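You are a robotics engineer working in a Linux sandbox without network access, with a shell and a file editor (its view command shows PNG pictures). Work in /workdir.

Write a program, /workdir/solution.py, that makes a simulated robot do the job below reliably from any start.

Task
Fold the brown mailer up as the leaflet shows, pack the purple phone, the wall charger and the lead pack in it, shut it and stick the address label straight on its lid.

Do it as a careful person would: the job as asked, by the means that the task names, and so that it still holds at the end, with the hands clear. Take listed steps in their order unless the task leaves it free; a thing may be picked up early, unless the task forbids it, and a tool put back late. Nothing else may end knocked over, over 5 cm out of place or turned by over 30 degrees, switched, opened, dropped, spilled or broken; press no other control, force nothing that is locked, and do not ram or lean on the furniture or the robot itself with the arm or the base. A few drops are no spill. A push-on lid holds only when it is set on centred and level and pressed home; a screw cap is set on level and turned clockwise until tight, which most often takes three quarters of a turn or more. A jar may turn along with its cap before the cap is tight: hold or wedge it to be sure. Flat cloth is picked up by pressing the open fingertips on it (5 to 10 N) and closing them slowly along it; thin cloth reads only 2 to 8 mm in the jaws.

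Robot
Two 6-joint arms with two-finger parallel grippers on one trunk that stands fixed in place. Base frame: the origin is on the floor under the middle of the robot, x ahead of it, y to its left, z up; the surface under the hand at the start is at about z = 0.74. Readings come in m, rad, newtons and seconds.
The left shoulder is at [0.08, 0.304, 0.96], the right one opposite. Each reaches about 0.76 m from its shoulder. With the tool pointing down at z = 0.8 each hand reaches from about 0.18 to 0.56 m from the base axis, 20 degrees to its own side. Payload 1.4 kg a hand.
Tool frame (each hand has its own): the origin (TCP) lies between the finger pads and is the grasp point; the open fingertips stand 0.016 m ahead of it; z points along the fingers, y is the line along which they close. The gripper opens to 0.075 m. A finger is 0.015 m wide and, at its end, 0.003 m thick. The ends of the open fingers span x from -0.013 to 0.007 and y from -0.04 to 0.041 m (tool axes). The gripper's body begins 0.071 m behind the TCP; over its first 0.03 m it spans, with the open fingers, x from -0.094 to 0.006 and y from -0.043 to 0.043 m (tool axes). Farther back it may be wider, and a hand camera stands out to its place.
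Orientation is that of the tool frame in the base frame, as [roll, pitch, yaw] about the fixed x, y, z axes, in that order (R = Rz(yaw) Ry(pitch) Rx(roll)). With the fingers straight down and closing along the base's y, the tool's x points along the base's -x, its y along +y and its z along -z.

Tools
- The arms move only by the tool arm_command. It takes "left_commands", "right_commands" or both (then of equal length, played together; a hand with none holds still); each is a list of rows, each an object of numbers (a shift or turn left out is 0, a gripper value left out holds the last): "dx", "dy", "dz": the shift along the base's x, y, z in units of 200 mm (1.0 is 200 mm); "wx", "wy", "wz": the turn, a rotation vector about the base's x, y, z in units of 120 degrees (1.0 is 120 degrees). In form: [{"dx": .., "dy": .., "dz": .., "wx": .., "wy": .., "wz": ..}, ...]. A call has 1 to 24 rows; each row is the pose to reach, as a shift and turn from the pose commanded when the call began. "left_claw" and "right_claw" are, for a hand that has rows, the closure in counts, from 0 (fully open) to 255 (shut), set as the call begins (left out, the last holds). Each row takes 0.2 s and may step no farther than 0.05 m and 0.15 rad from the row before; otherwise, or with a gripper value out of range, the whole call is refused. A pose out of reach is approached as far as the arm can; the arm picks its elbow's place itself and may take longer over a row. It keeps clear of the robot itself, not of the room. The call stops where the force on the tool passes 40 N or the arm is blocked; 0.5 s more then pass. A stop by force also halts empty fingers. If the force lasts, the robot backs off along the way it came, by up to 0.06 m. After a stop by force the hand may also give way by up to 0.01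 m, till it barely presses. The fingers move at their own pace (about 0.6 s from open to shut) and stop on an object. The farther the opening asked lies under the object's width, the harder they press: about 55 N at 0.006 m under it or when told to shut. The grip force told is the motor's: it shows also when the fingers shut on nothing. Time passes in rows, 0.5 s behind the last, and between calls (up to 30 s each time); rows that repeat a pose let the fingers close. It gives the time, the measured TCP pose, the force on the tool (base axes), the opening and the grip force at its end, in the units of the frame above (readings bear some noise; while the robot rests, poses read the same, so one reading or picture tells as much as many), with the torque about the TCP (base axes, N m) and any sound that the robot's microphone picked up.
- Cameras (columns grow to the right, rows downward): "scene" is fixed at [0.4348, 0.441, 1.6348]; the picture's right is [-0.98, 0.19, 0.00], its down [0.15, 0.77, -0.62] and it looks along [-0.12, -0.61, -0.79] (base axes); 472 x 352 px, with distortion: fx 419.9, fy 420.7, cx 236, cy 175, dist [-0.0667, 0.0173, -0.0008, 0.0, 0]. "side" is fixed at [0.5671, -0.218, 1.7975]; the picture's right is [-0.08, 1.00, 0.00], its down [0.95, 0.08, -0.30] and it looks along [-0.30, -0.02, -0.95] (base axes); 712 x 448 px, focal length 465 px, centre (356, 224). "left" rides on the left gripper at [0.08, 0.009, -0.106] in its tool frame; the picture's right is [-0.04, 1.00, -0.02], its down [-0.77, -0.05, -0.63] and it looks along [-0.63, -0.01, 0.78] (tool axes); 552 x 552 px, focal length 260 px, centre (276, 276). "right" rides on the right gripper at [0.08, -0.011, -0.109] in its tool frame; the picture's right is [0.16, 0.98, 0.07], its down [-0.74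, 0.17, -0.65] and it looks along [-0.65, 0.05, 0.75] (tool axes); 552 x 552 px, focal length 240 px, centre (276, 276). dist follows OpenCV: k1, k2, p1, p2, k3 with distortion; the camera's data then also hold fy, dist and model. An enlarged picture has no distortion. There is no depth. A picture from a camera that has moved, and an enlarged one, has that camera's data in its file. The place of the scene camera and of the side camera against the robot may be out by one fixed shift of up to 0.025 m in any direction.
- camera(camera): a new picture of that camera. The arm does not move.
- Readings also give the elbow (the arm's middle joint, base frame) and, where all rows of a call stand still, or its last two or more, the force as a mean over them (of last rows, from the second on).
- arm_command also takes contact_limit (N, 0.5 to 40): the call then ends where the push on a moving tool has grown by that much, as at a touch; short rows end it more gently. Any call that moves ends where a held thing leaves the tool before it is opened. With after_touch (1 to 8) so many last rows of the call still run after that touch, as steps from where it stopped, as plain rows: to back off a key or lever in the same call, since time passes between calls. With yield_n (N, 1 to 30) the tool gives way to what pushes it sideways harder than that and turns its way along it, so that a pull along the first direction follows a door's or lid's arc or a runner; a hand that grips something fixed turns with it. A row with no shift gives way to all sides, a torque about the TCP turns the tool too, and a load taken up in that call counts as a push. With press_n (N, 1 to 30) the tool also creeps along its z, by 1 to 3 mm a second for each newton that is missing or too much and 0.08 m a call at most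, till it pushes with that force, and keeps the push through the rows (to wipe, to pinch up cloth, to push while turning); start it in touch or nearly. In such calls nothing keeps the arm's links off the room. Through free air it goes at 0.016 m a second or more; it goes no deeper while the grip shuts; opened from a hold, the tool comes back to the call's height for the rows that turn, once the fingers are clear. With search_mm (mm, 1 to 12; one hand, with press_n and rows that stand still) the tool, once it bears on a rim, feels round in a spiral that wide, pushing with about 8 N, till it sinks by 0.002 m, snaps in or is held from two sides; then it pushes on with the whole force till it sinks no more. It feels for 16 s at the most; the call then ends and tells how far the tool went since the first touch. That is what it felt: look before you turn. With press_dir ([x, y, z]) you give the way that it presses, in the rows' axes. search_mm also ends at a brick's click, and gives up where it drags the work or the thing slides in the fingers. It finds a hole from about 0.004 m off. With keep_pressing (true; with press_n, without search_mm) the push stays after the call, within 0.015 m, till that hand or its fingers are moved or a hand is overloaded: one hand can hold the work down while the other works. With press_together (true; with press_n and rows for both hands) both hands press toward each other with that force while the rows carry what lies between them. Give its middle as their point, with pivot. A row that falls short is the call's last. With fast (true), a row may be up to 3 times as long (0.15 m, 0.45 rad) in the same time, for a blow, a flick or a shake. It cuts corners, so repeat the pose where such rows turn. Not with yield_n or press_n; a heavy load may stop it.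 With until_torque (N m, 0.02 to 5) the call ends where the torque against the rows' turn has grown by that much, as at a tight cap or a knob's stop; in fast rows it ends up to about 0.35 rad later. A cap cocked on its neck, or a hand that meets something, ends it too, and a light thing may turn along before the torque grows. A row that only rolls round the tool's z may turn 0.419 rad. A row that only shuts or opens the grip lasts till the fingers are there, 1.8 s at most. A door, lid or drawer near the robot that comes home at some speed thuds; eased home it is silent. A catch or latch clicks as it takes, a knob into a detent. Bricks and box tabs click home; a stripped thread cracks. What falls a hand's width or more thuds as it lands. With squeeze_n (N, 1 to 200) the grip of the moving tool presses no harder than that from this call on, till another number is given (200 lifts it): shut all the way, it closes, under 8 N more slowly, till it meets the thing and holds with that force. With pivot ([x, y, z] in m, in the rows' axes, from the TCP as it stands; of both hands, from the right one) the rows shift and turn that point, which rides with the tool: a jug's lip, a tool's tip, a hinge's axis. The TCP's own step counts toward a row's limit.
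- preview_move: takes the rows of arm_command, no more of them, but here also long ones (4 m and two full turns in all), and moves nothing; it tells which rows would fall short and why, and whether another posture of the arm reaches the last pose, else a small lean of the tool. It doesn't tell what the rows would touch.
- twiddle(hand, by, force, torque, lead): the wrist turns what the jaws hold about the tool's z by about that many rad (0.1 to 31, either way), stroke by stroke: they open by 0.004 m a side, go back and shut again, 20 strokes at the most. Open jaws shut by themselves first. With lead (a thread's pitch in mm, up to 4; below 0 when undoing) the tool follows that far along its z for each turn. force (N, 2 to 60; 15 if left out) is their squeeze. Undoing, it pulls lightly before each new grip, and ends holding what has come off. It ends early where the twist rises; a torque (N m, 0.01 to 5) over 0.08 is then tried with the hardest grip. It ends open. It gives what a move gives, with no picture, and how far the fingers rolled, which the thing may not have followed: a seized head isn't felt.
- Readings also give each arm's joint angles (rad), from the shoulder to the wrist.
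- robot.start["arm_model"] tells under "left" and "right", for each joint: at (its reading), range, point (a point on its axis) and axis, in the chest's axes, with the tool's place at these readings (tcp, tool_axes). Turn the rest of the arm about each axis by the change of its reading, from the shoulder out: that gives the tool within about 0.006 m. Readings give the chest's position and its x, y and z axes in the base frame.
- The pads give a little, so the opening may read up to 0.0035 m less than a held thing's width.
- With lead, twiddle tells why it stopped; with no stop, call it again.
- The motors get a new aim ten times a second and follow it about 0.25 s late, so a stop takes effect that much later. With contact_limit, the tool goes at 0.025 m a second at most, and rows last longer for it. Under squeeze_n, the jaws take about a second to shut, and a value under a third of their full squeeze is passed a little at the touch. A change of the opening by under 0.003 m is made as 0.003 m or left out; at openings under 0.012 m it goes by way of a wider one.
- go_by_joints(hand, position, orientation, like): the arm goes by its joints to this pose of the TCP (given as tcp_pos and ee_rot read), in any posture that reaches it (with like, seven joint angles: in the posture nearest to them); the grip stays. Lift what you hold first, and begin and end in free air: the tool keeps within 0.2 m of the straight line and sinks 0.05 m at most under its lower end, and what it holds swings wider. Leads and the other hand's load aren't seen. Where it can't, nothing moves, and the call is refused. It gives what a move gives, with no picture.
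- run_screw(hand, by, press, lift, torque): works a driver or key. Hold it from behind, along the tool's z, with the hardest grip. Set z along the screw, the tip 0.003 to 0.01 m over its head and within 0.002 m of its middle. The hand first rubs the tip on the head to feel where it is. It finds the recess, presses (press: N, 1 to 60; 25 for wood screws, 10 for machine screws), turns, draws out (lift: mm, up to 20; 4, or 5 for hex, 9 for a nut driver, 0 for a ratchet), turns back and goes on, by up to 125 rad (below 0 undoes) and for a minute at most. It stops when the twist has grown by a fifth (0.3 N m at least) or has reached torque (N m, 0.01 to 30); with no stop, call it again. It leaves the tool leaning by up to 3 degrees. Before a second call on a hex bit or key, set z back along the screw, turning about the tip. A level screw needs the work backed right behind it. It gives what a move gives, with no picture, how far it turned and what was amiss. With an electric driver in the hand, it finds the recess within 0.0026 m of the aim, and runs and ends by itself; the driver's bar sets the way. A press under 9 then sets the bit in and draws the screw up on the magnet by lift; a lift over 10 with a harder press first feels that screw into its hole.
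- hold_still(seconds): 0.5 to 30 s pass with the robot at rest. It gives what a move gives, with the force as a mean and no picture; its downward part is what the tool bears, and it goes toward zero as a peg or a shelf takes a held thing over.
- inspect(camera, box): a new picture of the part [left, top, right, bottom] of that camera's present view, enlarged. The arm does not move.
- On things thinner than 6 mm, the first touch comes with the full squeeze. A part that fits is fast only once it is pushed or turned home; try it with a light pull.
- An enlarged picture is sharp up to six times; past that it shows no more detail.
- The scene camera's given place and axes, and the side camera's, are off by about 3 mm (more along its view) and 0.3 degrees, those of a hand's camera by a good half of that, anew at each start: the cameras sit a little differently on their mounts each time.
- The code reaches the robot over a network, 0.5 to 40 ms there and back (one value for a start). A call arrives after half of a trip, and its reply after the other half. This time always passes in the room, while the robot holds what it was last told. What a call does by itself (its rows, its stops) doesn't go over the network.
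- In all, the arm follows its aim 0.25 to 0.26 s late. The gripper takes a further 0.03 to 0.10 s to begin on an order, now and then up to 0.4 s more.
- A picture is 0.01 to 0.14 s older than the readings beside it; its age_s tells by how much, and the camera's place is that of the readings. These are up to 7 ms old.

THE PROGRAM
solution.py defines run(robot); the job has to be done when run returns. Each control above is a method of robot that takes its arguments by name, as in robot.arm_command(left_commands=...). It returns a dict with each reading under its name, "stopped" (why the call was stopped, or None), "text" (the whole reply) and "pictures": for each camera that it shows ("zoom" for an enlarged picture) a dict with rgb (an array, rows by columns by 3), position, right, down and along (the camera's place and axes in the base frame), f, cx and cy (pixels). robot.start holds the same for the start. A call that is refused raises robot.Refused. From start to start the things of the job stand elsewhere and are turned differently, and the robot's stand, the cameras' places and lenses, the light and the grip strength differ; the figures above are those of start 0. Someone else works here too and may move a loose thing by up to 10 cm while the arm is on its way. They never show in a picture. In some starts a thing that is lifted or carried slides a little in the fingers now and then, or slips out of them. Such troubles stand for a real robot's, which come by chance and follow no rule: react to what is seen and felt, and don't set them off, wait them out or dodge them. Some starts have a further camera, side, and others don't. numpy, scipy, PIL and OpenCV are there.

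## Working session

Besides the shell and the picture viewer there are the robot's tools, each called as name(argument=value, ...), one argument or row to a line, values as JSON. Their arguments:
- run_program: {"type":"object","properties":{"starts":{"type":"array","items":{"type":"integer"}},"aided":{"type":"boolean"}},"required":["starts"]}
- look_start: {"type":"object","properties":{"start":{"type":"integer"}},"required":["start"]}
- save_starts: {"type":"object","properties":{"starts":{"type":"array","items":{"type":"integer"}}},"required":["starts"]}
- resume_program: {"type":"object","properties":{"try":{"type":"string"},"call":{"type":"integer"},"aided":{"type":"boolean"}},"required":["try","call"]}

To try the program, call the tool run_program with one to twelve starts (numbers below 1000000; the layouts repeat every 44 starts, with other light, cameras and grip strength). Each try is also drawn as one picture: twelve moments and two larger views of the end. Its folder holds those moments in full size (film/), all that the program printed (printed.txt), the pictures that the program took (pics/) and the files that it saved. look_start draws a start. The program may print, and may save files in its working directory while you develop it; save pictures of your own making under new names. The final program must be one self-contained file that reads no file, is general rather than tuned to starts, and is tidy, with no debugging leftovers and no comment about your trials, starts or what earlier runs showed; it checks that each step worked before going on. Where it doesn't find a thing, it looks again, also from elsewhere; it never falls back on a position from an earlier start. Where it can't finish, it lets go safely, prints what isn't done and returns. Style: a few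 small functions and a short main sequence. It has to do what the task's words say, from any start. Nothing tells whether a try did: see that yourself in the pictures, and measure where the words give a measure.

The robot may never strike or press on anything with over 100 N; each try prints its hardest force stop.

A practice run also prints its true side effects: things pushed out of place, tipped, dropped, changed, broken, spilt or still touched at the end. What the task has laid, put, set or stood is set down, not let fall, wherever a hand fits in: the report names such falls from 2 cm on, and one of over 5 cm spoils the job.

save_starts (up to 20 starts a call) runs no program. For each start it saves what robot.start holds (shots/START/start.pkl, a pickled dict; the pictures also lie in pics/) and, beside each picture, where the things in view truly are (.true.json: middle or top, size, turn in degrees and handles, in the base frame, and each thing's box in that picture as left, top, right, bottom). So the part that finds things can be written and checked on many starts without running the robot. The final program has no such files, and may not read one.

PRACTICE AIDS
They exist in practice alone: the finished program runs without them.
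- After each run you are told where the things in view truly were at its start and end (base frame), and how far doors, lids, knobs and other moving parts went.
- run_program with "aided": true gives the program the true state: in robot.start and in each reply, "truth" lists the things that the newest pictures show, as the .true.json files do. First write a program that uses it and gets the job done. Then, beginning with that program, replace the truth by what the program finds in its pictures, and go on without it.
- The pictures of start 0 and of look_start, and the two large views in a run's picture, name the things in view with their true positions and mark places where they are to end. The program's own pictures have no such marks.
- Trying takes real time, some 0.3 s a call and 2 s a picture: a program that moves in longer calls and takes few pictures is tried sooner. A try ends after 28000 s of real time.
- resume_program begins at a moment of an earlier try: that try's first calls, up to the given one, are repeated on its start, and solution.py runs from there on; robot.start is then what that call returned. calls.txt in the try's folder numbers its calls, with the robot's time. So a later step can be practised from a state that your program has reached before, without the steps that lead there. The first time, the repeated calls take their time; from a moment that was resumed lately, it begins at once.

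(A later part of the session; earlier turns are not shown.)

```bash
cd /workdir && cat src/7_poses.py src/4_mailer.py; cat dev/harness.py
```

```text
# ---------------------------------------------------------------- the hands' poses, in the mailer's axes

def mirror(pose, side):
    return np.diag([side, 1, 1, 1]) @ pose @ np.diag([1, side, 1, 1])


def pinch(x, y, toward, camera=-90):
    """A hand that lies in the flat blank's plane, with the card between its fingers."""
    return hand((x, y, MID), toward + camera, 90, toward)


def back(distance):
    return shift(z=-distance)


def turned_like(other, pose):
    return frame(other[:3, :3], pose[:3, 3])


def edge_grip(height, tilt=0):
    """One fingertip on the front crease, the other on the table before the front wall's edge."""
    return turn(-X_AXIS, tilt, (0, -50, 0)) @ hand((50, -85.5, height + 3), 0, 40, 0)


def front_twist(angle, height=45):
    return fold("front", angle) @ pinch(50, -56 - height, -50, 90)


def front_hold(side, angle=87):
    return mirror(fold("front", angle) @ pinch(58, -100, -41, 90), side)


def tipped(angle):
    """Tips the blank over its right rear edge."""
    return turn((-83, 163, 0), angle, (219, 40, 0))


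def ear_hold(side, wall, ear=0, slant=30):
    return mirror(fold("back_ear", wall, ear) @ pinch(122, 98, slant) @ back(-9), side)


def ear_sweep(side, end):
    """Shut fingers that push an ear round nearly onto its wall, passing under the lid's wing, and leave upward."""
    if end > 0:
        stops = [(0, 36, 43, -25, 18), (30, 11, 43, -38, 16), (60, 6, 40, -50, 16), (85, 5, 36, -60, 19),
                 (110, 4, 32, -70, 22), (130, 3, 32, -78, 22), (152, 2, 33, -85, 21)]
    else:
        stops = [(angle, off, 20, 0, 28) for angle, off in ((0, 20), (30, 8), (60, 6), (85, 5), (110, 4), (130, 4), (148, 3))]

    def beside(angle, off, lean, toward, height, radius=42):
        x, y = radius * cos(angle) + off * sin(angle), off * cos(angle) - radius * sin(angle)
        return mirror(hand((88.4 + x, end * (58 + y), height), -158, lean, toward), side)
    there = [beside(*stops[0][:4], 45, 80)] + [beside(*stop) for stop in stops]
    return there, [beside(*stop[:4], 28) for stop in stops[-2:1:-1]] + [beside(*stops[2][:4], 85, 50)]


def roller(side, point, lean, gap=0, slant=37):
    """A hand that closes across the side wall, with its inner finger at a point."""
    return mirror(shift(*point) @ turn(Y_AXIS, lean) @ hand((0, 0, 0), -90, slant, -90) @ shift(y=-gap / 2), side)


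def under_flap(side, outer, top, off, lean, gap=0):
    return roller(side, apply(fold("inner", outer, top, top), (197, -5, -off)), lean, gap)


def lid_push(angle):
    return hand(apply(fold("lid", 86, angle), (55, 215, 6)), -140, 35, -60)


def wing_hold(side, lid, wing):
    return mirror(fold("wing", 88, lid, wing) @ pinch(118, 184, 22), side)


def wing_fork(side, lid, x, out, swivel, gap):
    """Open fingers from the side: one on the wing, this far out from the lid, the other behind it."""
    return mirror(fold("lid", 88, lid) @ shift(x, 192, out) @ turn(Y_AXIS, swivel) @ pinch(0, 0, 22) @ shift(y=-gap / 2), side)


def tuck_hold(lid, tuck):
    return fold("tuck", 89, lid, tuck) @ pinch(35, 262, 50)


def tuck_fork(lid, tuck, out=0):
    """Fingers 42 mm apart that cradle the corner between lid and tuck flap."""
    depth = 30 * sin(tuck)
    swivel = np.degrees(np.arccos((depth + 1) / 42))
    corner = fold("lid", 89, lid) @ shift(0, 229 + 30 * cos(tuck) + out, depth)
    return corner @ turn(X_AXIS, -swivel) @ pinch(0, 0, 22 + lid / 6) @ shift(y=-21)


def backstop(y, x=-5, height=45):
    return hand((x, y, height), 180, 50, 172)


def dab(side, x, y, height):
    return hand((x, y, height), -120, 15, -25) if side > 0 else hand((x, y, height), 200, 35, 165)


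def grasp(lean):
    """In a thing's own axes: the hand that takes it across its width."""
    return hand((0, 0, -3.5), 0, lean, 0)


def in_box(side, height):
    return shift(0, 6, height) @ turn(UP, 90 - 90 * side)


def label_hold(x, y, z, elevation):
    return hand((x, y, z), 0, 90 - elevation, -90)


# ---------------------------------------------------------------- the mailer
# Its own axes: x to the right, y toward the lid, z up from the table. The flat blank's right
# half is described (side 1); the left half (side -1) is its mirror image.

MID = 0.8
HINGES = {"front": ("base", -X_AXIS, (0, -56)), "back": ("base", X_AXIS, (0, 56)),
          "lid": ("back", X_AXIS, (0, 118)), "tuck": ("lid", X_AXIS, (0, 227.7)),
          "front_ear": ("front", -Y_AXIS, (88.4, 0)), "back_ear": ("back", -Y_AXIS, (88.4, 0)),
          "wing": ("lid", -Y_AXIS, (82.4, 0)), "outer": ("base", -Y_AXIS, (90.7, 0)),
          "top": ("outer", -Y_AXIS, (152.8, 0)), "inner": ("top", -Y_AXIS, (157.5, 0))}
EAR = [(88.4, 58), (136, 58), (140, 62), (140, 100.3), (115, 114.5), (88.4, 116)]
OUTLINES = {"base": [(90.7, -56), (90.7, 56)],
            "front": [(2, -106.7), (5.3, -108), (9.3, -112), (11, -117.6), (88.4, -117.6), (88.4, -56)],
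            "back": [(88.4, 56), (88.4, 118)],
            "lid": [(82.4, 118), (82.4, 227.7)],
            "tuck": [(78.3, 227.7), (78.3, 262), (76.7, 270.4), (71.9, 277.6), (64.7, 282.3), (56.3, 284)],
            "front_ear": [(x, -y) for x, y in EAR[::-1]],
            "back_ear": EAR,
            "wing": [(82.4, 120.4), (91, 121.3), (98.5, 124.2), (108.7, 131.2), (119.6, 142.3), (128, 153),
                     (136, 165.8), (136, 203.4), (82.4, 222.6)],
            "outer": [(90.7, -56.8), (152.8, -56.8), (152.8, 56.8), (90.7, 56.8)],
            "top": [(152.8, -53.7), (157.5, -53.5), (157.5, 53.5), (152.8, 53.7)],
            "inner": [(157.5, -53.5), (217.4, -50.5), (217.4, -41), (219.4, -38.5), (219.4, -21), (217.4, -18.5),
                      (217.4, 18.5), (219.4, 21), (219.4, 38.5), (217.4, 41), (217.4, 50.5), (157.5, 53.5)]}
SPINE = ("base", "front", "back", "lid", "tuck")
PARTS = [(panel, side) for panel in OUTLINES for side in ((1,) if panel in SPINE else (1, -1))]
CORNER = np.array([-225, -125])


def part(panel, side=1):
    return PARTS.index((panel, 1 if panel in SPINE else side))


def lineage(panel):
    """The hinges from the base out to a panel."""
    return [] if panel == "base" else lineage(HINGES[panel][0]) + [panel]


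def fold(panel, *degrees):
    """Where a panel's flat coordinates go, given the angles of its lineage."""
    if panel == "base":
        return np.eye(4)
    parent, axis, point = HINGES[panel]
    return fold(parent, *degrees[:-1]) @ turn(axis, degrees[-1], (*point, MID))


class Panel:
    """One panel's shape: as a picture, as points spread over it, and as points along its rim."""

    def __init__(self, name):
        corners = np.array(OUTLINES[name])
        if name in SPINE:
            corners = np.vstack([corners, corners[::-1] * (-1, 1)])
        self.mask = cv2.fillPoly(np.zeros((840, 900), np.uint8), [np.int32(2 * (corners - CORNER) + 0.5)], 1)
        corners = np.insert(corners, 2, MID, 1)
        rim = [(a + (b - a) * (i + 0.5) / count, unit(b - a)) for a, b in zip(corners, np.roll(corners, -1, 0))
               for count in [int(norm(b - a) / 5)] for i in range(count)]
        self.rim, self.along = np.moveaxis(np.array(rim), 1, 0)
        inside = grid(np.arange(-220, 220, 8), np.arange(-120, 290, 8), [MID]).reshape(-1, 3)
        self.points = np.vstack([corners, self.rim, inside[self.covers(inside)]])

    def covers(self, points):
        return sample(self.mask, 2 * (points[:, :2] - CORNER)) > 0


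PANELS = {name: Panel(name) for name in OUTLINES}
CUT = {name: ~np.any([other.covers(beyond * (side, 1, 1)) for other in PANELS.values() for side in (1, -1)], 0)
       for name, panel in PANELS.items() for beyond in [panel.rim + np.cross(panel.along, UP)]}


class Mailer:
    """Where the mailer is believed to be and how it is folded."""

    def __init__(self, pose, angles=None):
        self.pose = pose
        self.angles = np.zeros(len(PARTS)) if angles is None else angles.copy()

    def angle(self, panel, side=1):
        return self.angles[part(panel, side)]

    def lid(self):
        """The lid's angle as it would be on an upright back wall."""
        return self.angle("back") + self.angle("lid") - 89

    def frame(self, panel, side=1):
        return self.pose @ np.diag([side, 1, 1, 1]) @ fold(panel, *(self.angle(p, side) for p in lineage(panel)))

    def points(self):
        return np.vstack([apply(self.frame(*p), PANELS[p[0]].points) for p in PARTS])

    def hinge(self, panel, side):
        """A hinge's axis and a point on it."""
        parent, axis, point = HINGES[panel]
        M = self.frame(parent, side)
        return side * M[:3, :3] @ axis, apply(M, (*point, MID))

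    def rim(self, panel, side):
        """Points on a panel's rim, each with the directions along it and out from it, and the face's normal."""
        M, shape = self.frame(panel, side), PANELS[panel]
        directions = (shape.along, np.cross(shape.along, UP), np.tile(UP, (len(shape.rim), 1)))
        return np.stack([apply(M, shape.rim), *(d @ M[:3, :3].T for d in directions)], 1)

    def trace(self, eye, points, parts):
        """For rays through points: how far before the point they first meet card, and its normal."""
        lead, normals = np.full(len(points), -np.inf), np.zeros((len(points), 3))
        for panel, side in parts:
            M = self.frame(panel, side)
            origin, rays = apply(inv(M), eye), (points - eye) @ M[:3, :3]
            share = (MID - origin[2]) / (rays[:, 2] + 1e-9)
            here = (1 - share) * norm(rays, axis=1)
            first = (share > 0) & (here > lead) & PANELS[panel].covers(origin + share[:, None] * rays)
            lead[first], normals[first] = here[first], M[:3, 2]
        return lead, normals

    def edges(self, view, rim, radius, outline=False, parts=PARTS):
        """Which rim points should show as edges, their way across the view, their miss, and how clear they are."""
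        points, along, out, normal = np.moveaxis(rim, 1, 0)
        rays = unit(points - view.eye)
        across = unit(np.cross(along, rays))
        across *= np.sign(dot(across, out))[:, None]
        behind, facing = self.trace(view.eye, points + 3 * across, parts)
        bare = np.isinf(behind)
        shown = view.sees(points) & (self.trace(view.eye, points, parts)[0] < 3) & (np.abs(dot(rays, normal)) > 0.1)
        shown &= (np.abs(dot(rays, along)) < 0.95) & ((behind < -8) | (np.abs(dot(facing, normal)) < 0.8))
        shown &= bare | (not outline)
        if not shown.any():
            return shown, across[shown], np.zeros(0), np.zeros(0)
        points = points + MID * np.abs(dot(across, normal))[:, None] * across
        return shown, across[shown], *view.card_edges(points[shown], along[shown], across[shown], bare[shown], radius)

    def scan(self, views, panel, side):
        """Sets one hinge to the angle at which the cut edges of all that it carries show best."""
        axis, point = self.hinge(panel, side)
        carried = [p for p in PARTS if panel in lineage(p[0]) and part(panel, p[1]) == part(panel, side)]
        others = [p for p in PARTS if p not in carried]
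        rim = np.vstack([self.rim(*p)[CUT[p[0]]] for p in carried])
        changes = np.arange(-40, 116, 2.5) - self.angle(panel, side)
        changes -= changes[np.abs(changes).argmin()]
        rim[:, 0] -= point
        rims = np.vstack([rim @ rot(axis * rad(change)).T for change in changes])
        rims[:, 0] += point
        inside = rims[:, 0] - 8 * rims[:, 2]
        votes = np.zeros(len(rims))
        for view in views:
            shown, _, _, clear = self.edges(view, rims, 3, parts=others)
            votes[shown] += clear - 0.3
            votes -= view.sees(inside) * (1 - sample(cv2.dilate(view.card, np.ones((7, 7))), view.project(inside)))
        votes = votes.reshape(len(changes), -1).sum(1) - 1.5 * np.sqrt(np.abs(changes))
        self.angles[part(panel, side)] += changes[votes.argmax()]

    def fit(self, views, radii, leeway, give, outline=False):
        """Draws pose and hinges onto the edges in the views; returns how many edge points agree, and what share.

        leeway and give tell how far the pose and the hinges may be from what was believed.
        """
        spread = np.r_[leeway[:3], rad(leeway[3:]), [rad(give)] * (len(PARTS) - 1), [1.0] * 3 * len(views)]
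        moved = np.zeros(len(spread))
        for radius in radii:
            rims = [self.rim(*p) for p in PARTS]
            carried = np.repeat([[h in [part(name, side) for name in lineage(panel)] for h in range(1, len(PARTS))]
                                 for panel, side in PARTS], [len(rim) for rim in rims], 0)
            axes, pivots = np.moveaxis(np.array([self.hinge(*p) for p in PARTS[1:]]), 1, 0)
            rim, found = np.vstack(rims), []
            for view, own in zip(views, np.eye(len(views))):
                shown, across, miss, clear = self.edges(view, rim, radius, outline)
                points = rim[shown, 0]
                hinges = dot(np.cross(axes, points[:, None] - pivots), across[:, None]) * carried[shown]
                found.append(np.c_[across, np.cross(points - self.pose[:3, 3], across), hinges,
                                   np.kron(own, across), miss, clear])
            found = np.vstack(found)
            slopes, miss, clear = found[:, :-2] * spread, found[:, -2], found[:, -1]
            step = np.zeros(len(spread))
            for scale in radius * np.array([1, 0.5, 0.3, 0.2, 0.2]):
                weighted = slopes.T * clear / (scale ** 2 + (slopes @ step - miss) ** 2) / 6
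                step = np.linalg.solve(weighted @ slopes + np.eye(len(step)), weighted @ miss - moved)
            agree = (clear > 0.3) & (np.abs(slopes @ step - miss) < 1.2)
            count = 5 + len(PARTS)
            moved[:count] += step[:count]
            step *= spread
            self.pose = frame(rot(step[3:6]) @ self.pose[:3, :3], self.pose[:3, 3] + step[:3])
            self.angles[1:] += np.degrees(step[6:count])
        return agree.sum(), agree.sum() / max(len(agree), 1)

    def track(self, views, table, tilted):
        """Follows the mailer from what was believed, or else seeks it nearby; returns the share of edges that agree."""
        random, believed, best = np.random.default_rng(0), (self.pose, self.angles), (-1,)
        rise, tilt = (15, 4) if tilted else (0.7, 0.5)
        for spread in np.linspace(0, 1, 25):
            x, y, angle = random.normal(0, (50, 50, 12)) * np.sqrt(spread)
            self.pose, self.angles = shift(x, y) @ believed[0] @ turn(UP, angle), believed[1].copy()
            self.fit(views, (30, 20, 12, 7), (20, 20, rise, tilt, tilt, 8), 10, outline=True)
            for hinge in PARTS[1:]:
                if hinge[0] != "top":
                    self.scan(views, *hinge)
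            count, share = self.fit(views, (6, 4, 2.5, 2), (5, 5, rise, tilt, tilt, 3), 5)
            if count * share > best[0]:
                best = count * share, share, self.pose, self.angles
            if best[1] > 0.5:
                break
        _, share, self.pose, self.angles = best
        if not tilted:
            self.pose = shift(*self.pose[:2, 3], table) @ turn(UP, yaw(self.pose))
        return share


# dev harness: logging against the truth, state saving for resumes
import sys,os,re,pickle,glob,time,copy,traceback
import numpy as np,sol
from sol import *
np.set_printoptions(precision=1,suppress=True,linewidth=220)
TN={'front':'front wall','back':'back wall','lid':'lid','tuck':'tuck flap','wing':'%s lid wing','outer':'%s outer wall','top':'%s wall top','inner':'%s inner wall','front_ear':'%s front ear','back_ear':'%s back ear'}
AB={'front':'F','back':'B','lid':'L','tuck':'T','wing':'w','outer':'o','top':'t','inner':'i','front_ear':'fe','back_ear':'be'}
NAMES=[None]+['brown mailer '+TN[p].replace('%s','right' if s>0 else 'left') for p,s in PARTS[1:]]
SHORT=[None]+[('' if p in SPINE else 'r' if s>0 else 'l')+AB[p] for p,s in PARTS[1:]]
class G:peek=();cheat=True;calls=0;pics=0;truth={};stamp={};shown=np.zeros(len(PARTS));W=np.zeros(3);t=0;key=None;bench=None;verbose=True;looks=[];states={}
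def tpose(n='brown mailer'):
    t=G.truth.get(n);return None if t is None else shift(*np.array(t['centre'])*1e3+G.W)@turn(UP,t['yaw'])
def tangles():return np.array([0]+[G.truth.get(n,{}).get('now',0) for n in NAMES[1:]],float)
def fmt(v):return ' '.join(f'{x:.0f}' for x in v)
def tstate():
    a=tangles();m=G.truth.get('brown mailer')
    if not m:return ''
    o=f"[{fmt(tpose()[:2,3])} {m['yaw']:.0f}"+(f" t{m['tilt']}" if m.get('tilt',0)>1 else '')+'] '
    for i in range(1,len(a)):
        if abs(a[i]-G.shown[i])>2.5:o+=f'{SHORT[i]}={a[i]:.0f} ';G.shown[i]=a[i]
    return o
def where():
    f=[f for f in traceback.extract_stack() if f.filename.endswith('sol.py') and f.lineno>STEP0];return '.'.join(x.name[:9] for x in f[-2:-1])+(f"/{f[-1].name[:10]}{f[-1].lineno-getattr(getattr(sol,f[-1].name,None),'__code__',tpose.__code__).co_firstlineno}" if f else '')
STEP0=sol.locate_blank.__code__.co_firstlineno
def key(r):return (r['t'],*r['left_tcp_pos'],*r['right_tcp_pos'])
class Robot:
    def __init__(s,r):s.r=r;s.start=r.start;s.Refused=r.Refused;s.note(r.start)
    def note(s,r):
        for t in r.get('truth',[]):
            o=G.truth.get(t['name'])
            if o and 'mailer' not in t['name'] and norm(np.subtract(o['centre'],t['centre']))>(.0015 if 'label' in t['name'] else .006) and not re.search('carry|label|rake',where()):print('MOVED',G.calls,t['name'],fmt(np.subtract(t['centre'],o['centre'])*1e3)) if 'label' in t['name'] else print(f"#{G.calls} moved",t['name'],fmt(np.array(t['centre'])*1e3+G.W))
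        for t in r.get('truth',[]):G.truth[t['name']]=t;G.stamp[t['name']]=G.calls
        if 't' in r:G.t=r['t'];G.key=key(r);G.moved=G.calls
    def __getattr__(s,k):
        def f(**o):
            G.calls+=1;r=getattr(s.r,k)(**o);s.note(r)
            for p in r.get('pictures',{}).values():p['n']=G.pics;G.pics+=1
            if k not in('inspect','camera'):
                for l in r['text'].split('\n'):
                    if not re.match(r'(t:|left_|right_|chest|(left|right) joints allow)',l):print('  !',l[:110])
            return r
        return f
def wrap(owner,name):
    def deco(g):
        f=getattr(owner,name);setattr(owner,name,lambda *a,**k:g(f,*a,**k))
    return deco
@wrap(View,'__init__')
def _(f,self,picture,pose,tint,balls):
    f(self,picture,pose,tint,balls);self.args=({k:v for k,v in picture.items() if k!='rgb'},pose,tint,balls)
def peek(b):
    # dev only: an extra picture to refresh the truth
    if G.peek and b.box and any(p in where() for p in G.peek):b.cameras.look(b.cameras.fixed[-1],b.box.points())
@wrap(Rig,'play')
def _(f,self,paths,*a,**k):
    arms=list(paths)
    try:f(self,paths,*a,**k)
    finally:
        if self.mat is not None and 'label' not in where():
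            for x,p in paths.items():
                m=min((self.fixtures.query(c)[0]-r).min() for q,_ in p for c,r in[x.balls(q,x.gap)])
                if m<8:print(f'NEAR {G.calls} {where()} {m:.0f}')
        peek(self);old=G.__dict__.get('line');s=tstate();free=any(x.name=='swing' for x in traceback.extract_stack());G.line=s.split(']')[0]+'] '
        if G.verbose and self.box and not(free and s==old):
            print(f"#{G.calls} {where()}{' go' if free else ''} {s[len(old):] if old and s.startswith(old) else s}"+''.join(f"|{a.name[0]} g{a.gap:.0f}/{a.squeeze:.0f} f{fmt(self.box.pose[:3,:3].T@a.force)} p{fmt(apply(inv(self.box.pose if tpose() is None else tpose()),a.pose[:3,3]))}" for a in arms).replace('-0 ','0 '))
def keep(kind,views,**o):
    G.looks.append(dict(kind=kind,views=[v.args for v in views],truth=copy.deepcopy(G.truth),fresh={n for n,c in G.stamp.items() if c>G.calls-len(views)},W=G.W,call=G.calls,where=where(),**o));pickle.dump(G.looks,open('looks.pkl','wb'))
def boxerr(box,fresh):
    if 'brown mailer' not in G.truth:return f'[{fmt(box.pose[:2,3])} {yaw(box.pose):.0f}] {fmt(box.angles[1:])}'
    T=tpose();e=box.angles-tangles()
    return (f"e{fmt(box.pose[:2,3]-T[:2,3])} {(yaw(box.pose)-yaw(T)+180)%360-180:.0f} " if 'brown mailer' in fresh else '')+' '.join(f'{SHORT[i]}{e[i]:+.0f}' for i in range(1,len(e)) if abs(e[i])>4 and NAMES[i] in fresh)
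if hasattr(Mailer,'track'):
  @wrap(Mailer,'track')
  def _(f,self,views,*a):
    keep('track',views,box=(self.pose,self.angles.copy()),args=a);t=time.process_time();r=f(self,views,*a)
    print(f"#{G.calls} {where()} LOOK{len(G.looks)-1} {tstate()}: {boxerr(self,G.looks[-1]['fresh'])} q{r:.2f} ~"+' '.join(f'{SHORT[i]}{self.angles[i]:.0f}' for i in range(1,len(PARTS)) if NAMES[i] not in G.looks[-1]['fresh'] and abs(self.angles[i]-G.shown[i])>4),end='')
    fresh=G.looks[-1]['fresh']
    if G.cheat and 'brown mailer' in fresh:
        T=shift(*tpose()[:2,3],a[0])@turn(UP,yaw(tpose()));A=np.where([n in fresh for n in NAMES],tangles(),self.angles)
        if apart(T,self.pose)>8 or r<.3:self.pose=T;r=1;print(' CHEAT',end='')
        self.angles=np.where(np.abs(A-self.angles)>5,A,self.angles)
    print();return r
@wrap(Bench,'overview')
def _(f,self,**k):
    v=f(self,**k);keep('overview',v,table=self.table,box=self.box and (self.box.pose,self.box.angles));return v
ITN={'phone':('purple phone',90),'lead pack':('lead pack',0),'charger':('wall charger',0),'label':('address label',0)}
def iterr(n,P):
    T=tpose(ITN[n][0])
    return fmt([*P[:2,3],yaw(P)]) if T is None else 'e'+fmt([*apply(inv(P),T[:3,3])[:2],(yaw(P)-yaw(T)-ITN[n][1]+90)%180-90])
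@wrap(sol,'find_item')
def _(f,views,name,cells,allowed):
    s,P=f(views,name,cells,allowed);keep('item',views,name=name,pose=P);print(f"#{G.calls} ITEM{len(G.looks)-1} {name[:5]} {s:.2f} {iterr(name,P)}");return s,P
@wrap(sol,'find_label')
def _(f,views,*a):
    s,P=f(views,*a);keep('label',views,pose=P);print(f"#{G.calls} LABEL{len(G.looks)-1} {s:.2f} {iterr('label',P)}");return s,P
@wrap(sol,'calibrate')
def _(f,cameras,sightings,blank):
    B,e=f(cameras,sightings,blank);G.W=np.zeros(3);T=tpose()
    if T is not None:G.W=B[:3,3]+(0,0,.8)-T[:3,3]
    print('cal',len(e),f'{np.median(e):.1f} {e.max():.1f} W',G.W);return B,e
def save(bench,name):
    r=bench.robot;bench.robot=None;G.states[G.key]=(name,G.moved,G.W,copy.deepcopy(G.truth),pickle.dumps(bench));bench.robot=r;pickle.dump(G.states,open('state.pkl','wb'))
def load(data,robot):
    b=pickle.loads(data);b.robot=robot
    return b
def begin(robot):
    sys.stdout=open('log.txt','w',buffering=1);now=robot.start;robot=Robot(robot)
    if now['t']==0:
        b=Bench(robot)
        for p in b.cameras.first.values():p['rgb']=np.zeros(p['rgb'].shape[:2]+(0,))
        return b
    st=re.search(r'start(\d+)',os.getcwd()).group(1);far=lambda k:np.abs(np.subtract(k,key(now)))@[1,*[300]*6];best=9e9
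    for f in sorted(glob.glob(f'/workdir/runs/*_start{st}/looks.pkl')+glob.glob(f'/workdir/runs/*_start{st}/new'))[::-1]:
        f=os.path.dirname(f)+'/state.pkl'
        if not os.path.exists(f):continue
        d=pickle.load(open(f,'rb'));k=min(d,key=far);best=min(best,far(k))
        if far(k)<4:
            name,G.calls,G.W,tr,data=d[k];G.moved=G.calls;G.truth={**tr,**G.truth};print('resumed',f.split('/')[-2],name,G.calls,round(far(k),2));b=load(data,robot);b.take(now);return b
    raise SystemExit(f'NO STATE {best}')
PREP='calibrate_on_blank;map_room;find_items;plan_spots'
ALL='PREP;bring_blank;raise_front_wall;raise_back_wall;fold_left_side;fold_right_side;pack;fold_wings;fold_tuck;shut_lid;stick_label'
def steps(robot,text):
    text=text.replace('ALL',ALL).replace('PREP',PREP);b=begin(robot);open('new','w')
    try:
        for s in text.split(';'):
            s=s.strip();name,*args=s.split(' ',1);t=time.time()
            eval(f"{name}(b,{''.join(args)})",vars(sol),dict(b=b));save(b,s);print(f'== #{G.moved} {s} t{G.t:.0f} {tstate()}')
    except Trouble as e:print('TROUBLE',G.moved,e);save(b,'trouble')
    except Exception:print(traceback.format_exc()[-700:])
def views_of(run,look):
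    fs=sorted((f for f in glob.glob(f'/workdir/runs/{run}/pics/*.png') if '/000_' not in f),key=lambda f:int(os.path.basename(f).split('_')[0]))
    return [View(dict(p,rgb=cv2.imread(fs[p['n']])[:,:,::-1]),*a) for p,*a in look['views']]
def looks_of(run):return pickle.load(open(f'/workdir/runs/{run}/looks.pkl','rb'))
```

```bash
cd /workdir && cat src/2_arms.py; sed -n 1,30p src/1_geometry.py; grep -n "^def \|^class " src/1_geometry.py src/3_cameras.py src/5_survey.py; cat last; cat dev/dry2.py
```

```text
# ---------------------------------------------------------------- arms

JOINTS = [0, 1, 3, 4, 5, 6]
TIP = shift(z=16)
STIFFNESS = np.array([80, 80, 80, 10, 10, 10.0])
FRICTION = np.array([7, 4, 6, 9, 10, 10]) * 1e-3
FRICTION_PER_NM = np.array([0, 1.85, 2, 10, 8, 0]) * 1e-3
DROOP = np.array([0, -3, -3, 0, 0, 0]) * 1e-3
FLEX = np.array([0, 1, 1, 5, 1, 0]) * 1e-3
BACKLASH = np.array([4, 1.2, 0.5, 0.9, 1.1, 1.2]) * 1e-3
LINK_MASS = np.array([1.4, 1.0, 0.45, 0.4, 0.7])
PACE = np.array([1.6, 1.6, 1.2, 1, 1, 0.8])
NO_PUSH, NO_LOAD = np.zeros(3), np.zeros((0, 4))
# The hand as balls: x, y, z, radius.
FINGER = np.array([(x, r - 2, -h, r) for h, r, xs in ((3, 4, [0]), (20, 6, [0, -20]), (40, 8, [0, -20, -38]),
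                                                      (66, 11, [-3, -28, -55, -82])) for x in xs])
PALM = np.array([(x, y, -89, 13) for x in (-84, -56, -28, -2) for y in (-35, 0, 35)]
                + [(-44, 0, z, 31) for z in (-120, -150, -182)]
                + [(10, 0, -122, 9), (45, 0, -122, 9), (84, 0, -126, 20)])


class Arm:
    """One arm. Poses are those of the point between the fingertips."""

    def __init__(self, start, name):
        model = start["arm_model"][name]
        chest = np.array(start["chest position"])
        self.name = name
        self.side = 1 if name == "right" else -1
        self.zero = np.array(model["at"])[JOINTS]
        self.low, self.high = np.array(model["range"])[JOINTS].T
        self.points = (np.array(model["point"])[JOINTS] + chest) * 1e3
        self.axes = unit(np.array(model["axis"])[JOINTS])
        axes = Rotation.from_matrix(np.array(model["tool_axes"]).T).as_matrix()
        self.tool = frame(axes, (np.array(model["tcp"]) + chest) * 1e3) @ TIP
        self.offsets, self.mount = np.zeros(6), np.eye(4)
        self.read(start)
        self.sent, self.adrift = self.tcp, False
        self.aim = self.wanted = self.q
        self.way, self.push = np.zeros(6), NO_PUSH
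        self.load = NO_LOAD

    def read(self, reply):
        R = Rotation.from_euler("xyz", reply[self.name + "_ee_rot"]).as_matrix()
        self.locate(frame(R, np.array(reply[self.name + "_tcp_pos"]) * 1e3))
        self.gap = reply[self.name + "_finger_gap"] * 1e3
        self.squeeze = reply[self.name + "_grasp_force"]

    def locate(self, tcp):
        self.tcp, self.q = tcp, self.inverse(tcp @ TIP)[0]

    def chain(self, q):
        """The tip's pose by the joint angles, with each joint's axis and a point on it."""
        R, p, axes, points = np.eye(3), np.zeros(3), [], []
        for axis, point, angle in zip(self.axes, self.points, q - self.zero):
            axes.append(R @ axis)
            points.append(R @ point + p)
            R = R @ rot(axis * angle)
            p = points[-1] - R @ point
        return frame(R, p) @ self.tool, np.array(axes), np.array(points)

    def inverse(self, pose):
        """Joint angles for a tip pose, with the elbow up, and by how much it is out of reach."""
        wrist = apply(pose, (-44, 0, -182.3)) - (60, -300.1 * self.side, 960)
        heading = np.arctan2(wrist[1], wrist[0])
        axes = rot(-heading * UP) @ pose[:3, :3]
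        pitch, swivel = np.arctan2(axes[0, 2], axes[2, 2]) % (2 * np.pi), -np.arcsin(np.clip(axes[1, 2], -1, 1))
        roll = (rot(pitch * Y_AXIS) @ rot(swivel * X_AXIS)).T @ axes[:, 0]
        out, up = norm(wrist[:2]) - 20 - 74 * np.sin(pitch), wrist[2] - 74 * np.cos(pitch)
        span = np.clip(np.hypot(out, up), 20, 510)
        elbow = np.arccos((span ** 2 - 264 ** 2 - 252.3 ** 2) / (2 * 264 * 252.3))
        shoulder = np.arctan2(out, up) - np.arctan2(252.3 * np.sin(elbow), 264 + 252.3 * np.cos(elbow))
        elbow += 0.2404
        q = (self.side * heading, shoulder, elbow, pitch - shoulder - elbow,
             np.pi / 2 + self.side * swivel, self.side * np.arctan2(roll[1], roll[0]))
        return np.array(q), np.hypot(out, up) - 510

    def levers(self, q):
        """Torque on each joint for a force at the tip."""
        M, axes, points = self.chain(q)
        return np.cross(axes, M[:3, 3] - points) * 1e-3

    def weight(self, q):
        """Torque of the arm's own weight on each joint."""
        M, axes, p = self.chain(q)
        centres = np.array([*(p[1:4] + p[2:5]) / 2, p[5], apply(M, (-44, 0, -116))])
        borne = np.triu(np.tile(LINK_MASS, (6, 1)), -1)
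        moments = borne @ centres - borne.sum(1)[:, None] * p
        return 9.81e-3 * (moments[:, 0] * axes[:, 1] - moments[:, 1] * axes[:, 0])

    def sag(self, q, way=0):
        """What load and play add to the motors' angles."""
        return FLEX * self.weight(q) - BACKLASH * way

    @property
    def links(self):
        return self.q + self.sag(self.q, np.clip((self.aim - self.q) / 0.008, -1, 1))

    def forward(self, links):
        return self.mount @ self.chain(links + self.offsets)[0]

    @property
    def pose(self):
        return self.forward(self.links)

    @property
    def goal(self):
        return self.forward(self.wanted + self.sag(self.wanted))

    @property
    def force(self):
        """What the fingertips press with, by how far the joints fall short."""
        scale = 1 / (STIFFNESS * (FRICTION + FRICTION_PER_NM * np.abs(self.weight(self.q))))
        torque = STIFFNESS * (self.wanted - self.q)
        return self.push + np.linalg.lstsq(self.levers(self.q) * scale[:, None], torque * scale, rcond=None)[0]

    def solve(self, goal):
        """Motor angles for a true pose, and about how many mm of reach are to spare."""
        q, miss = self.inverse(inv(self.mount) @ goal)
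        q = q - self.offsets - self.sag(q)
        return q, min(-miss, 200 * np.minimum(q - self.low, self.high - q).min())

    def posture(self, goal):
        q, spare = self.solve(goal)
        if spare < -6:
            raise Trouble(f"the {self.name} hand is {-spare:.0f} mm short of its goal")
        return q

    def balls(self, q, gap):
        """Centres and radii of balls that fill the hand and the arm."""
        M, _, p = self.chain(q + self.offsets)
        finger = FINGER + (0, gap / 2, 0, 0)
        parts = np.vstack([finger, finger * (1, -1, 1, 1), PALM, self.load])
        centres = np.vstack([apply(M, parts[:, :3]), p[4], np.linspace(p[3], p[2], 6), np.linspace(p[2], p[1], 6)[1:4]])
        return apply(self.mount, centres), np.r_[parts[:, 3], 42, 42, 32, 32, 36, 45, 50, 40, 36, 36]

    def command(self, q, push):
        """The TCP pose to send so that the soft, sticky joints come to q and press with push."""
        levers = self.levers(q)
        torque = levers @ push
        self.way = np.clip(self.way + (q - self.wanted) / 0.002 + levers @ (push - self.push) / 0.2, -1, 1)
        band = FRICTION + FRICTION_PER_NM * np.abs(self.weight(q) - torque) + BACKLASH
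        aim = q + 0.9 * band * self.way + DROOP + torque / STIFFNESS
        self.wanted, self.push = q, push
        self.aim = np.clip(aim, self.low + 0.005, self.high - 0.005)
        return self.chain(self.aim)[0] @ inv(TIP)


def hand(point, camera, lean=0.0, toward=0.0):
    """Fingers down at a point, the camera's side at one azimuth, the wrist leaning toward another."""
    return shift(*point) @ turn((-sin(toward), cos(toward), 0), lean) @ turn(UP, camera) @ turn(X_AXIS, 180)


def down(newtons):
    return -newtons * UP


def off_body(points):
    """Distance from the beam that carries the arms."""
    return np.hypot(np.maximum(points[:, 0] - 145, 0), np.maximum(np.abs(points[:, 2] - 820) - 30, 0))


def curve(start, end, bows, step):
    """Joint angles along a smooth path that bows away from the straight one."""
    knots = np.linspace(start, end, 4) + np.vstack([np.zeros(6), bows, np.zeros(6)])
    count = 4 + int(norm(np.diff(knots, axis=0) * PACE, axis=1).sum() / step)
    t = (1 - np.cos(np.pi * np.arange(1, count + 1) / count)) / 2
    return np.array([(1 - t) ** 3, 3 * t * (1 - t) ** 2, 3 * t * t * (1 - t), t ** 3]).T @ knots


def way_out(arm, clearance):
    """Joint angles along the short straight way that best backs a hand off what it is close to."""
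    ends = [arm.solve(shift(*35 * unit(np.array(way))) @ arm.goal)[0] for way in product((-1, 0, 1), repeat=3) if any(way)]
    return max((np.linspace(arm.wanted, end, 4) for end in ends), key=lambda path: sum(map(clearance, path)))


class Rig:
    """Both arms, moved along joint paths."""

    def __init__(self, robot):
        self.robot = robot
        self.left, self.right = self.arms = [Arm(robot.start, name) for name in ("left", "right")]
        self.table = 740.0
        self.clicks = 0

    def arm(self, side):
        return self.arms[side > 0]

    def take(self, reply):
        self.clicks += reply["text"].count("click")
        for arm in self.arms:
            arm.read(reply)

    def restate(self, arm):
        """Sends the commanded pose outright: rows only count from the last one, which a stop changes."""
        angles = Rotation.from_matrix(arm.sent[:3, :3]).as_euler("xyz")
        self.take(self.robot.go_by_joints(hand=arm.name, position=list(arm.sent[:3, 3] / 1e3),
                                          orientation=list(angles), like=list(np.insert(arm.aim, 2, 0))))
        arm.adrift = False

    def play(self, paths, settle=1, gap=None, **options):
        """Runs, for each arm, a list of (joint angles, push); the fingers go to the gap as it begins."""
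        count = max(map(len, paths.values())) + settle
        for arm in paths:
            if gap is not None:
                options[arm.name + "_claw"] = int(round(255 * (1 - min(gap, 75) / 75)))
            if not arm.push.any():
                arm.way = np.clip(arm.way + (arm.wanted - arm.q) / 0.002, -1, 1)
        first, stops = 0, 0
        while first < count:
            rows = range(first, min(first + 24, count))
            for arm, path in paths.items():
                poses = [arm.command(*path[min(i, len(path) - 1)]) for i in rows]
                steps = [offset(arm.sent, pose) / np.repeat([200, rad(120)], 3) for pose in poses]
                options[arm.name + "_commands"] = [dict(zip("dx dy dz wx wy wz".split(), s.tolist())) for s in steps]
                arm.sent = poses[-1]
            reply = self.robot.arm_command(fast=True, **options)
            self.take(reply)
            first = rows.stop
            if reply["stopped"] or "out of reach" in reply["text"]:
                for arm in self.arms if "now the measured one" in reply["text"] else list(paths):
                    arm.sent, arm.adrift = arm.tcp, True
                    paths.setdefault(arm, [(arm.wanted, arm.push)])
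                stops += 1
                slipped = re.search(r"row (\d+).*left the tool", reply["stopped"] or "")
                if stops > 2 or not slipped:
                    for arm in paths:
                        arm.wanted, arm.aim, arm.push = arm.q, arm.q, NO_PUSH
                    raise Trouble(reply["stopped"] or "a pose was out of reach")
                first = rows.start + int(slipped.group(1)) - 1

    def move(self, routes, speed=80.0, settle=1, **options):
        """Straight lines through poses, or (pose, push) pairs; the arms keep in step."""
        paths = {arm: [] for arm in routes}
        last = {arm: (arm.goal, arm.push) for arm in routes}
        for i in range(max(map(len, routes.values()))):
            stops = {arm: route[min(i, len(route) - 1)] for arm, route in routes.items()}
            stops = {arm: stop if isinstance(stop, tuple) else (stop, NO_PUSH) for arm, stop in stops.items()}
            count = 1
            for arm, (pose, push) in stops.items():
                way = offset(last[arm][0], pose)
                count = max(count, norm(way[:3]) / (0.2 * speed), norm(way[3:]) / 0.15, norm(push - last[arm][1]) / 3)
            for (arm, (pose, push)), t in product(stops.items(), np.linspace(0, 1, int(np.ceil(count)) + 1)[1:]):
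                paths[arm].append((arm.posture(between(last[arm][0], pose, t)), last[arm][1] * (1 - t) + push * t))
            last = stops
        self.play(paths, settle, **options)

    def grip(self, gap, *arms, settle=2, **options):
        self.play({arm: [(arm.wanted, arm.push)] for arm in arms}, settle, gap, **options)

    def room(self, arm, gap, obstacles):
        """A function that tells by how much a posture stays clear of everything."""
        things = cKDTree(obstacles)
        other = self.arm(-arm.side)
        others, widths = other.balls(other.q, other.gap)

        def clearance(q):
            if (q < arm.low - 0.04).any() or (q > arm.high + 0.04).any():
                return -100
            centres, radii = arm.balls(q, gap)
            arms = (norm(centres[:, None] - others, axis=2) - widths).min(1) - 15
            free = [things.query(centres)[0], centres[:, 2] - self.table, off_body(centres) - 20, arms]
            return (np.min(free, 0) - radii).min()
        return clearance

    def swing(self, arm, goal, obstacles, gap=None):
        """Through free air, by the joints and round whatever is in the way."""
        if arm.adrift:
            self.restate(arm)
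        clearance = self.room(arm, max(arm.gap, gap or 0), obstacles)
        lead = way_out(arm, clearance) if clearance(arm.wanted) < 18 else [arm.wanted]
        start, end = lead[-1], arm.posture(goal)
        ends = np.array([clearance(start), clearance(end)]) - 2
        random, least = np.random.default_rng(0), np.inf
        for spread in np.linspace(0, 1, 150):
            bows = spread * (random.normal(0, 0.8, (2, 6)) / PACE + (0, -0.5, -0.3, 0, 0, 0))
            path = curve(start, end, bows, 0.07)
            needed = np.minimum((ends + 40 * norm((path[:, None] - (start, end)) * PACE, axis=2)).min(1), 30)
            lack = max(need - clearance(q) for q, need in zip(path, needed))
            if lack < least:
                least, best = lack, bows
            if least <= 10 * spread:
                break
        if least > 25:
            raise Trouble(f"the {arm.name} arm finds no free way")
        self.play({arm: [(q, NO_PUSH) for q in (*lead[1:], *curve(start, end, best, 0.17))]}, 2, gap)


"""Folds the mailer, packs the three things, shuts the lid and sticks the label on.

Lengths are in mm, forces in N, joint angles in rad and all other angles in degrees.
"""
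import re
from itertools import product

import cv2
import numpy as np
from scipy.optimize import least_squares
from scipy.spatial import cKDTree
from scipy.spatial.transform import Rotation


class Trouble(Exception):
    """A step did not work."""


# ---------------------------------------------------------------- geometry

X_AXIS, Y_AXIS, UP = np.eye(3)
inv = np.linalg.inv
norm = np.linalg.norm
rad = np.radians


def sin(degrees):
    return np.sin(rad(degrees))


src/1_geometry.py:15:class Trouble(Exception):
src/1_geometry.py:27:def sin(degrees):
src/1_geometry.py:31:def cos(degrees):
src/1_geometry.py:35:def unit(v):
src/1_geometry.py:39:def dot(a, b):
src/1_geometry.py:43:def rot(v):
src/1_geometry.py:47:def rotvec(R):
src/1_geometry.py:51:def frame(R, p=(0, 0, 0)):
src/1_geometry.py:57:def shift(x=0.0, y=0.0, z=0.0):
src/1_geometry.py:61:def turn(axis, degrees, about=(0, 0, 0)):
src/1_geometry.py:66:def nudge(v):
src/1_geometry.py:71:def offset(A, B):
src/1_geometry.py:76:def apart(A, B, lever=150):
src/1_geometry.py:81:def between(A, B, t):
src/1_geometry.py:86:def apply(M, points):
src/1_geometry.py:90:def yaw(M):
src/1_geometry.py:94:def grid(*axes):
src/1_geometry.py:98:def sample(image, pixels):
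src/3_cameras.py:8:class View:
src/3_cameras.py:70:def told_pose(picture):
src/3_cameras.py:75:class Cameras:
src/5_survey.py:13:def block(pose, *size, step=12):
src/5_survey.py:18:def distance(points, others):
src/5_survey.py:22:def surroundings(shape, near, far):
src/5_survey.py:28:def cells_about(pose, length, width, step):
src/5_survey.py:32:def from_above(views, colour, cells):
src/5_survey.py:39:def match(cells, evidence, inside, outside, angles):
src/5_survey.py:55:def find_blank(view, height):
src/5_survey.py:61:def find_mat(views, height):
src/5_survey.py:68:def find_item(views, name, cells, allowed):
src/5_survey.py:77:def find_label(views, cells, angles):
src/5_survey.py:85:def fit_blank(view, pose):
src/5_survey.py:93:def sighting_poses(rig, arm, seat, target, obstacles, count=9):
src/5_survey.py:107:def calibrate(cameras, sightings, blank):
#!/bin/bash
# usage: ./last            summary of the newest run(s);  ./last START FROM TO [runno]  all lines of calls FROM..TO
n=$(ls -d /workdir/runs/* | tail -1 | sed 's/_start.*//'); [ -n "$4" ] && n=/workdir/runs/$4
if [ -z "$1" ]; then for d in ${n}_*; do echo "## ${d##*/}: $(grep '^==' $d/log.txt | awk '{printf "%s%s ",substr($3,1,10),$2}' | sed 's/calibrate_.*plan_spots/prep/')"; grep -vE '^(#|==|cal|resumed)|left the tool|stops so far|heard: click' $d/log.txt | cut -c1-150; grep CHEAT $d/log.txt|cut -c1-150; done
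else awk -v a=$2 -v b=$3 '/^#/{c=substr($1,2)+0} c>=a&&c<=b' ${n}_start$1*/log.txt | grep -v ' moved [pwl]' | sed -E 's,^(#[0-9]+) [a-z_]*/,\1 ,; s/ +/ /g; s/; the commanded pose.*//' | cut -c1-170; fi
# kinematic dry run of the built program: ./py dev/dry2.py "steps" starts...
from lay2 import *
import sol,harness,traceback,time,io,contextlib,os
from harness import where
os.chdir('/tmp');seen={};N=[0,0]
def warn(kind,val):
    k=kind+' '+where().split('/')[-1]
    seen[k]=min(val,seen.get(k,999))
def play(self,paths,settle=1,gap=None,**o):
    for a in paths:
        if gap is not None:a.gap=48 if o.get('squeeze_n')==9 else gap
    n=max(map(len,paths.values()));N[0]+=1;N[1]+=.2*(n+settle)+.5
    for i in sorted({*range(0,n,2),n-1}):
        for a,p in paths.items():
            a.command(*p[min(i,len(p)-1)]);a.q=a.wanted
        (c,r),(d,s)=[a.balls(a.q,a.gap) for a in self.arms];D=norm(c[:,None]-d,axis=2)-r[:,None]-s
        if D.min()<8:warn('HANDS',D.min())
        if min(D[-10:].min(),D[:,-10:].min())<20:warn('ARMS',min(D[-10:].min(),D[:,-10:].min()))
        for a in paths:
            c,r=a.balls(a.aim,a.gap);m=(off_body(c)-r).min()
            if m<16:warn('BEAM'+a.name[0],m)
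            c,r=a.balls(a.q,a.gap);m=(self.fixtures.query(c)[0]-r).min()
            if m<2 and 'take_label' not in where():warn('FIX'+a.name[0],m)
            m=(c[:,2]-r-self.table)[20:38].min()
            if m<4:warn('TABLE'+a.name[0],m)
            if self.items and not any(w in where() for w in('carry','rake')):
                m=(distance(c,np.vstack(self.item_points()))-r).min()
                if m<2:warn('ITEM'+a.name[0],m)
    for a in paths:a.aim=a.q
    self.clicks+='roll_in' in where()
Rig.play=play;Mailer.track=lambda *a:1;Cameras.views=lambda *a:[];harness.keep=lambda *a,**k:0
def dry(st,text):
    l=layout(st);where_is=dict(l['items']);seen.clear();N[:]=0,0;ev=[]
    class Rb:start=util.start(st)
    b=Bench(Rb());b.st=st;b.needed=np.zeros((0,3));sol.find_mat=lambda *a:(1,l['mat']);sol.find_label=lambda *a:(2,l['label']);sol.locate_blank=lambda b:b.stand_by() or l['box']
    for a in b.arms:a.mount=shift(*a.points[0])@nudge(np.r_[0,0,0,0,-.012,0])@shift(*-a.points[0])
    sol.sight_blank=lambda C,n,B:inv(l['box'])@C.pose(n);sol.calibrate=lambda C,s,B:(B,np.zeros(len(s)))
    def spot(b,v,n,*a):b.items[n]=where_is[n]=b.items.get(n,where_is[n]);return True
    sol.spot_item=spot
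    def note(n):
        f=ORIG.setdefault(n,getattr(sol,n))
        def g(*a):
            r=f(*a);where_is.update(b.items);ev.append(n[0] if n!='carry' else a[2].name[0].upper());return r
        g.__code__=g.__code__.replace(co_firstlineno=f.__code__.co_firstlineno);setattr(sol,n,g)
    for n in('rake','carry','slide_along'):note(n)
    for k,v in PATCH.items():setattr(sol,k,v)
    t=time.time();err=''
    try:
        for s in text.split(';'):
            name,*args=s.strip().split(' ',1);eval(f"{name}(b,{''.join(args)})",vars(sol),dict(b=b))
    except Trouble as e:
        f=[x for x in traceback.extract_tb(e.__traceback__) if x.lineno>harness.STEP0][-1];err=f'!{str(e)[:42]} @{f.name}{f.lineno-getattr(sol,f.name,fp).__code__.co_firstlineno}'
    except Exception:err=traceback.format_exc()[-500:]
    b.err=err;print(st,''.join(ev),'; '.join(f'{k} {v:.0f}' for k,v in sorted(seen.items(),key=lambda i:i[1])[:4]),err,flush=True);return b
def quick(b):
    f=f'/tmp/spots{b.st}.pkl';b.box=Mailer(layout(b.st)['box']);b.table=b.box.pose[2,3];map_room(b);find_items(b)
    if not os.path.exists(f) or os.path.getmtime(f)<os.path.getmtime('/workdir/src/8_planning.py'):plan_spots(b);pickle.dump(b.spots,open(f,'wb'))
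    b.spots=pickle.load(open(f,'rb'))
sol.quick=quick;_fp=sol.free_places
def fp(b,n,needed):b.needed=needed;return _fp(b,n,needed)
sol.free_places=fp
ORIG={};PATCH={}
PREP='calibrate_on_blank;map_room;find_items;plan_spots'
ALL=PREP+';raise_front_wall;raise_back_wall;fold_left_side;fold_right_side;pack;fold_wings;fold_tuck;shut_lid;stick_label'
if __name__=='__main__':
    text=sys.argv[1].replace('PREP',PREP).replace('ALL',ALL)
    from multiprocessing import Pool
    def one(st):b=dry(st,text);return b.err and draw(st,b.box,b.items,b.needed)
    with Pool(2) as p:sheet([i for i in p.map(one,[int(a) for a in sys.argv[2:]] or range(44),1) if len(i)] or [canvas()])
```

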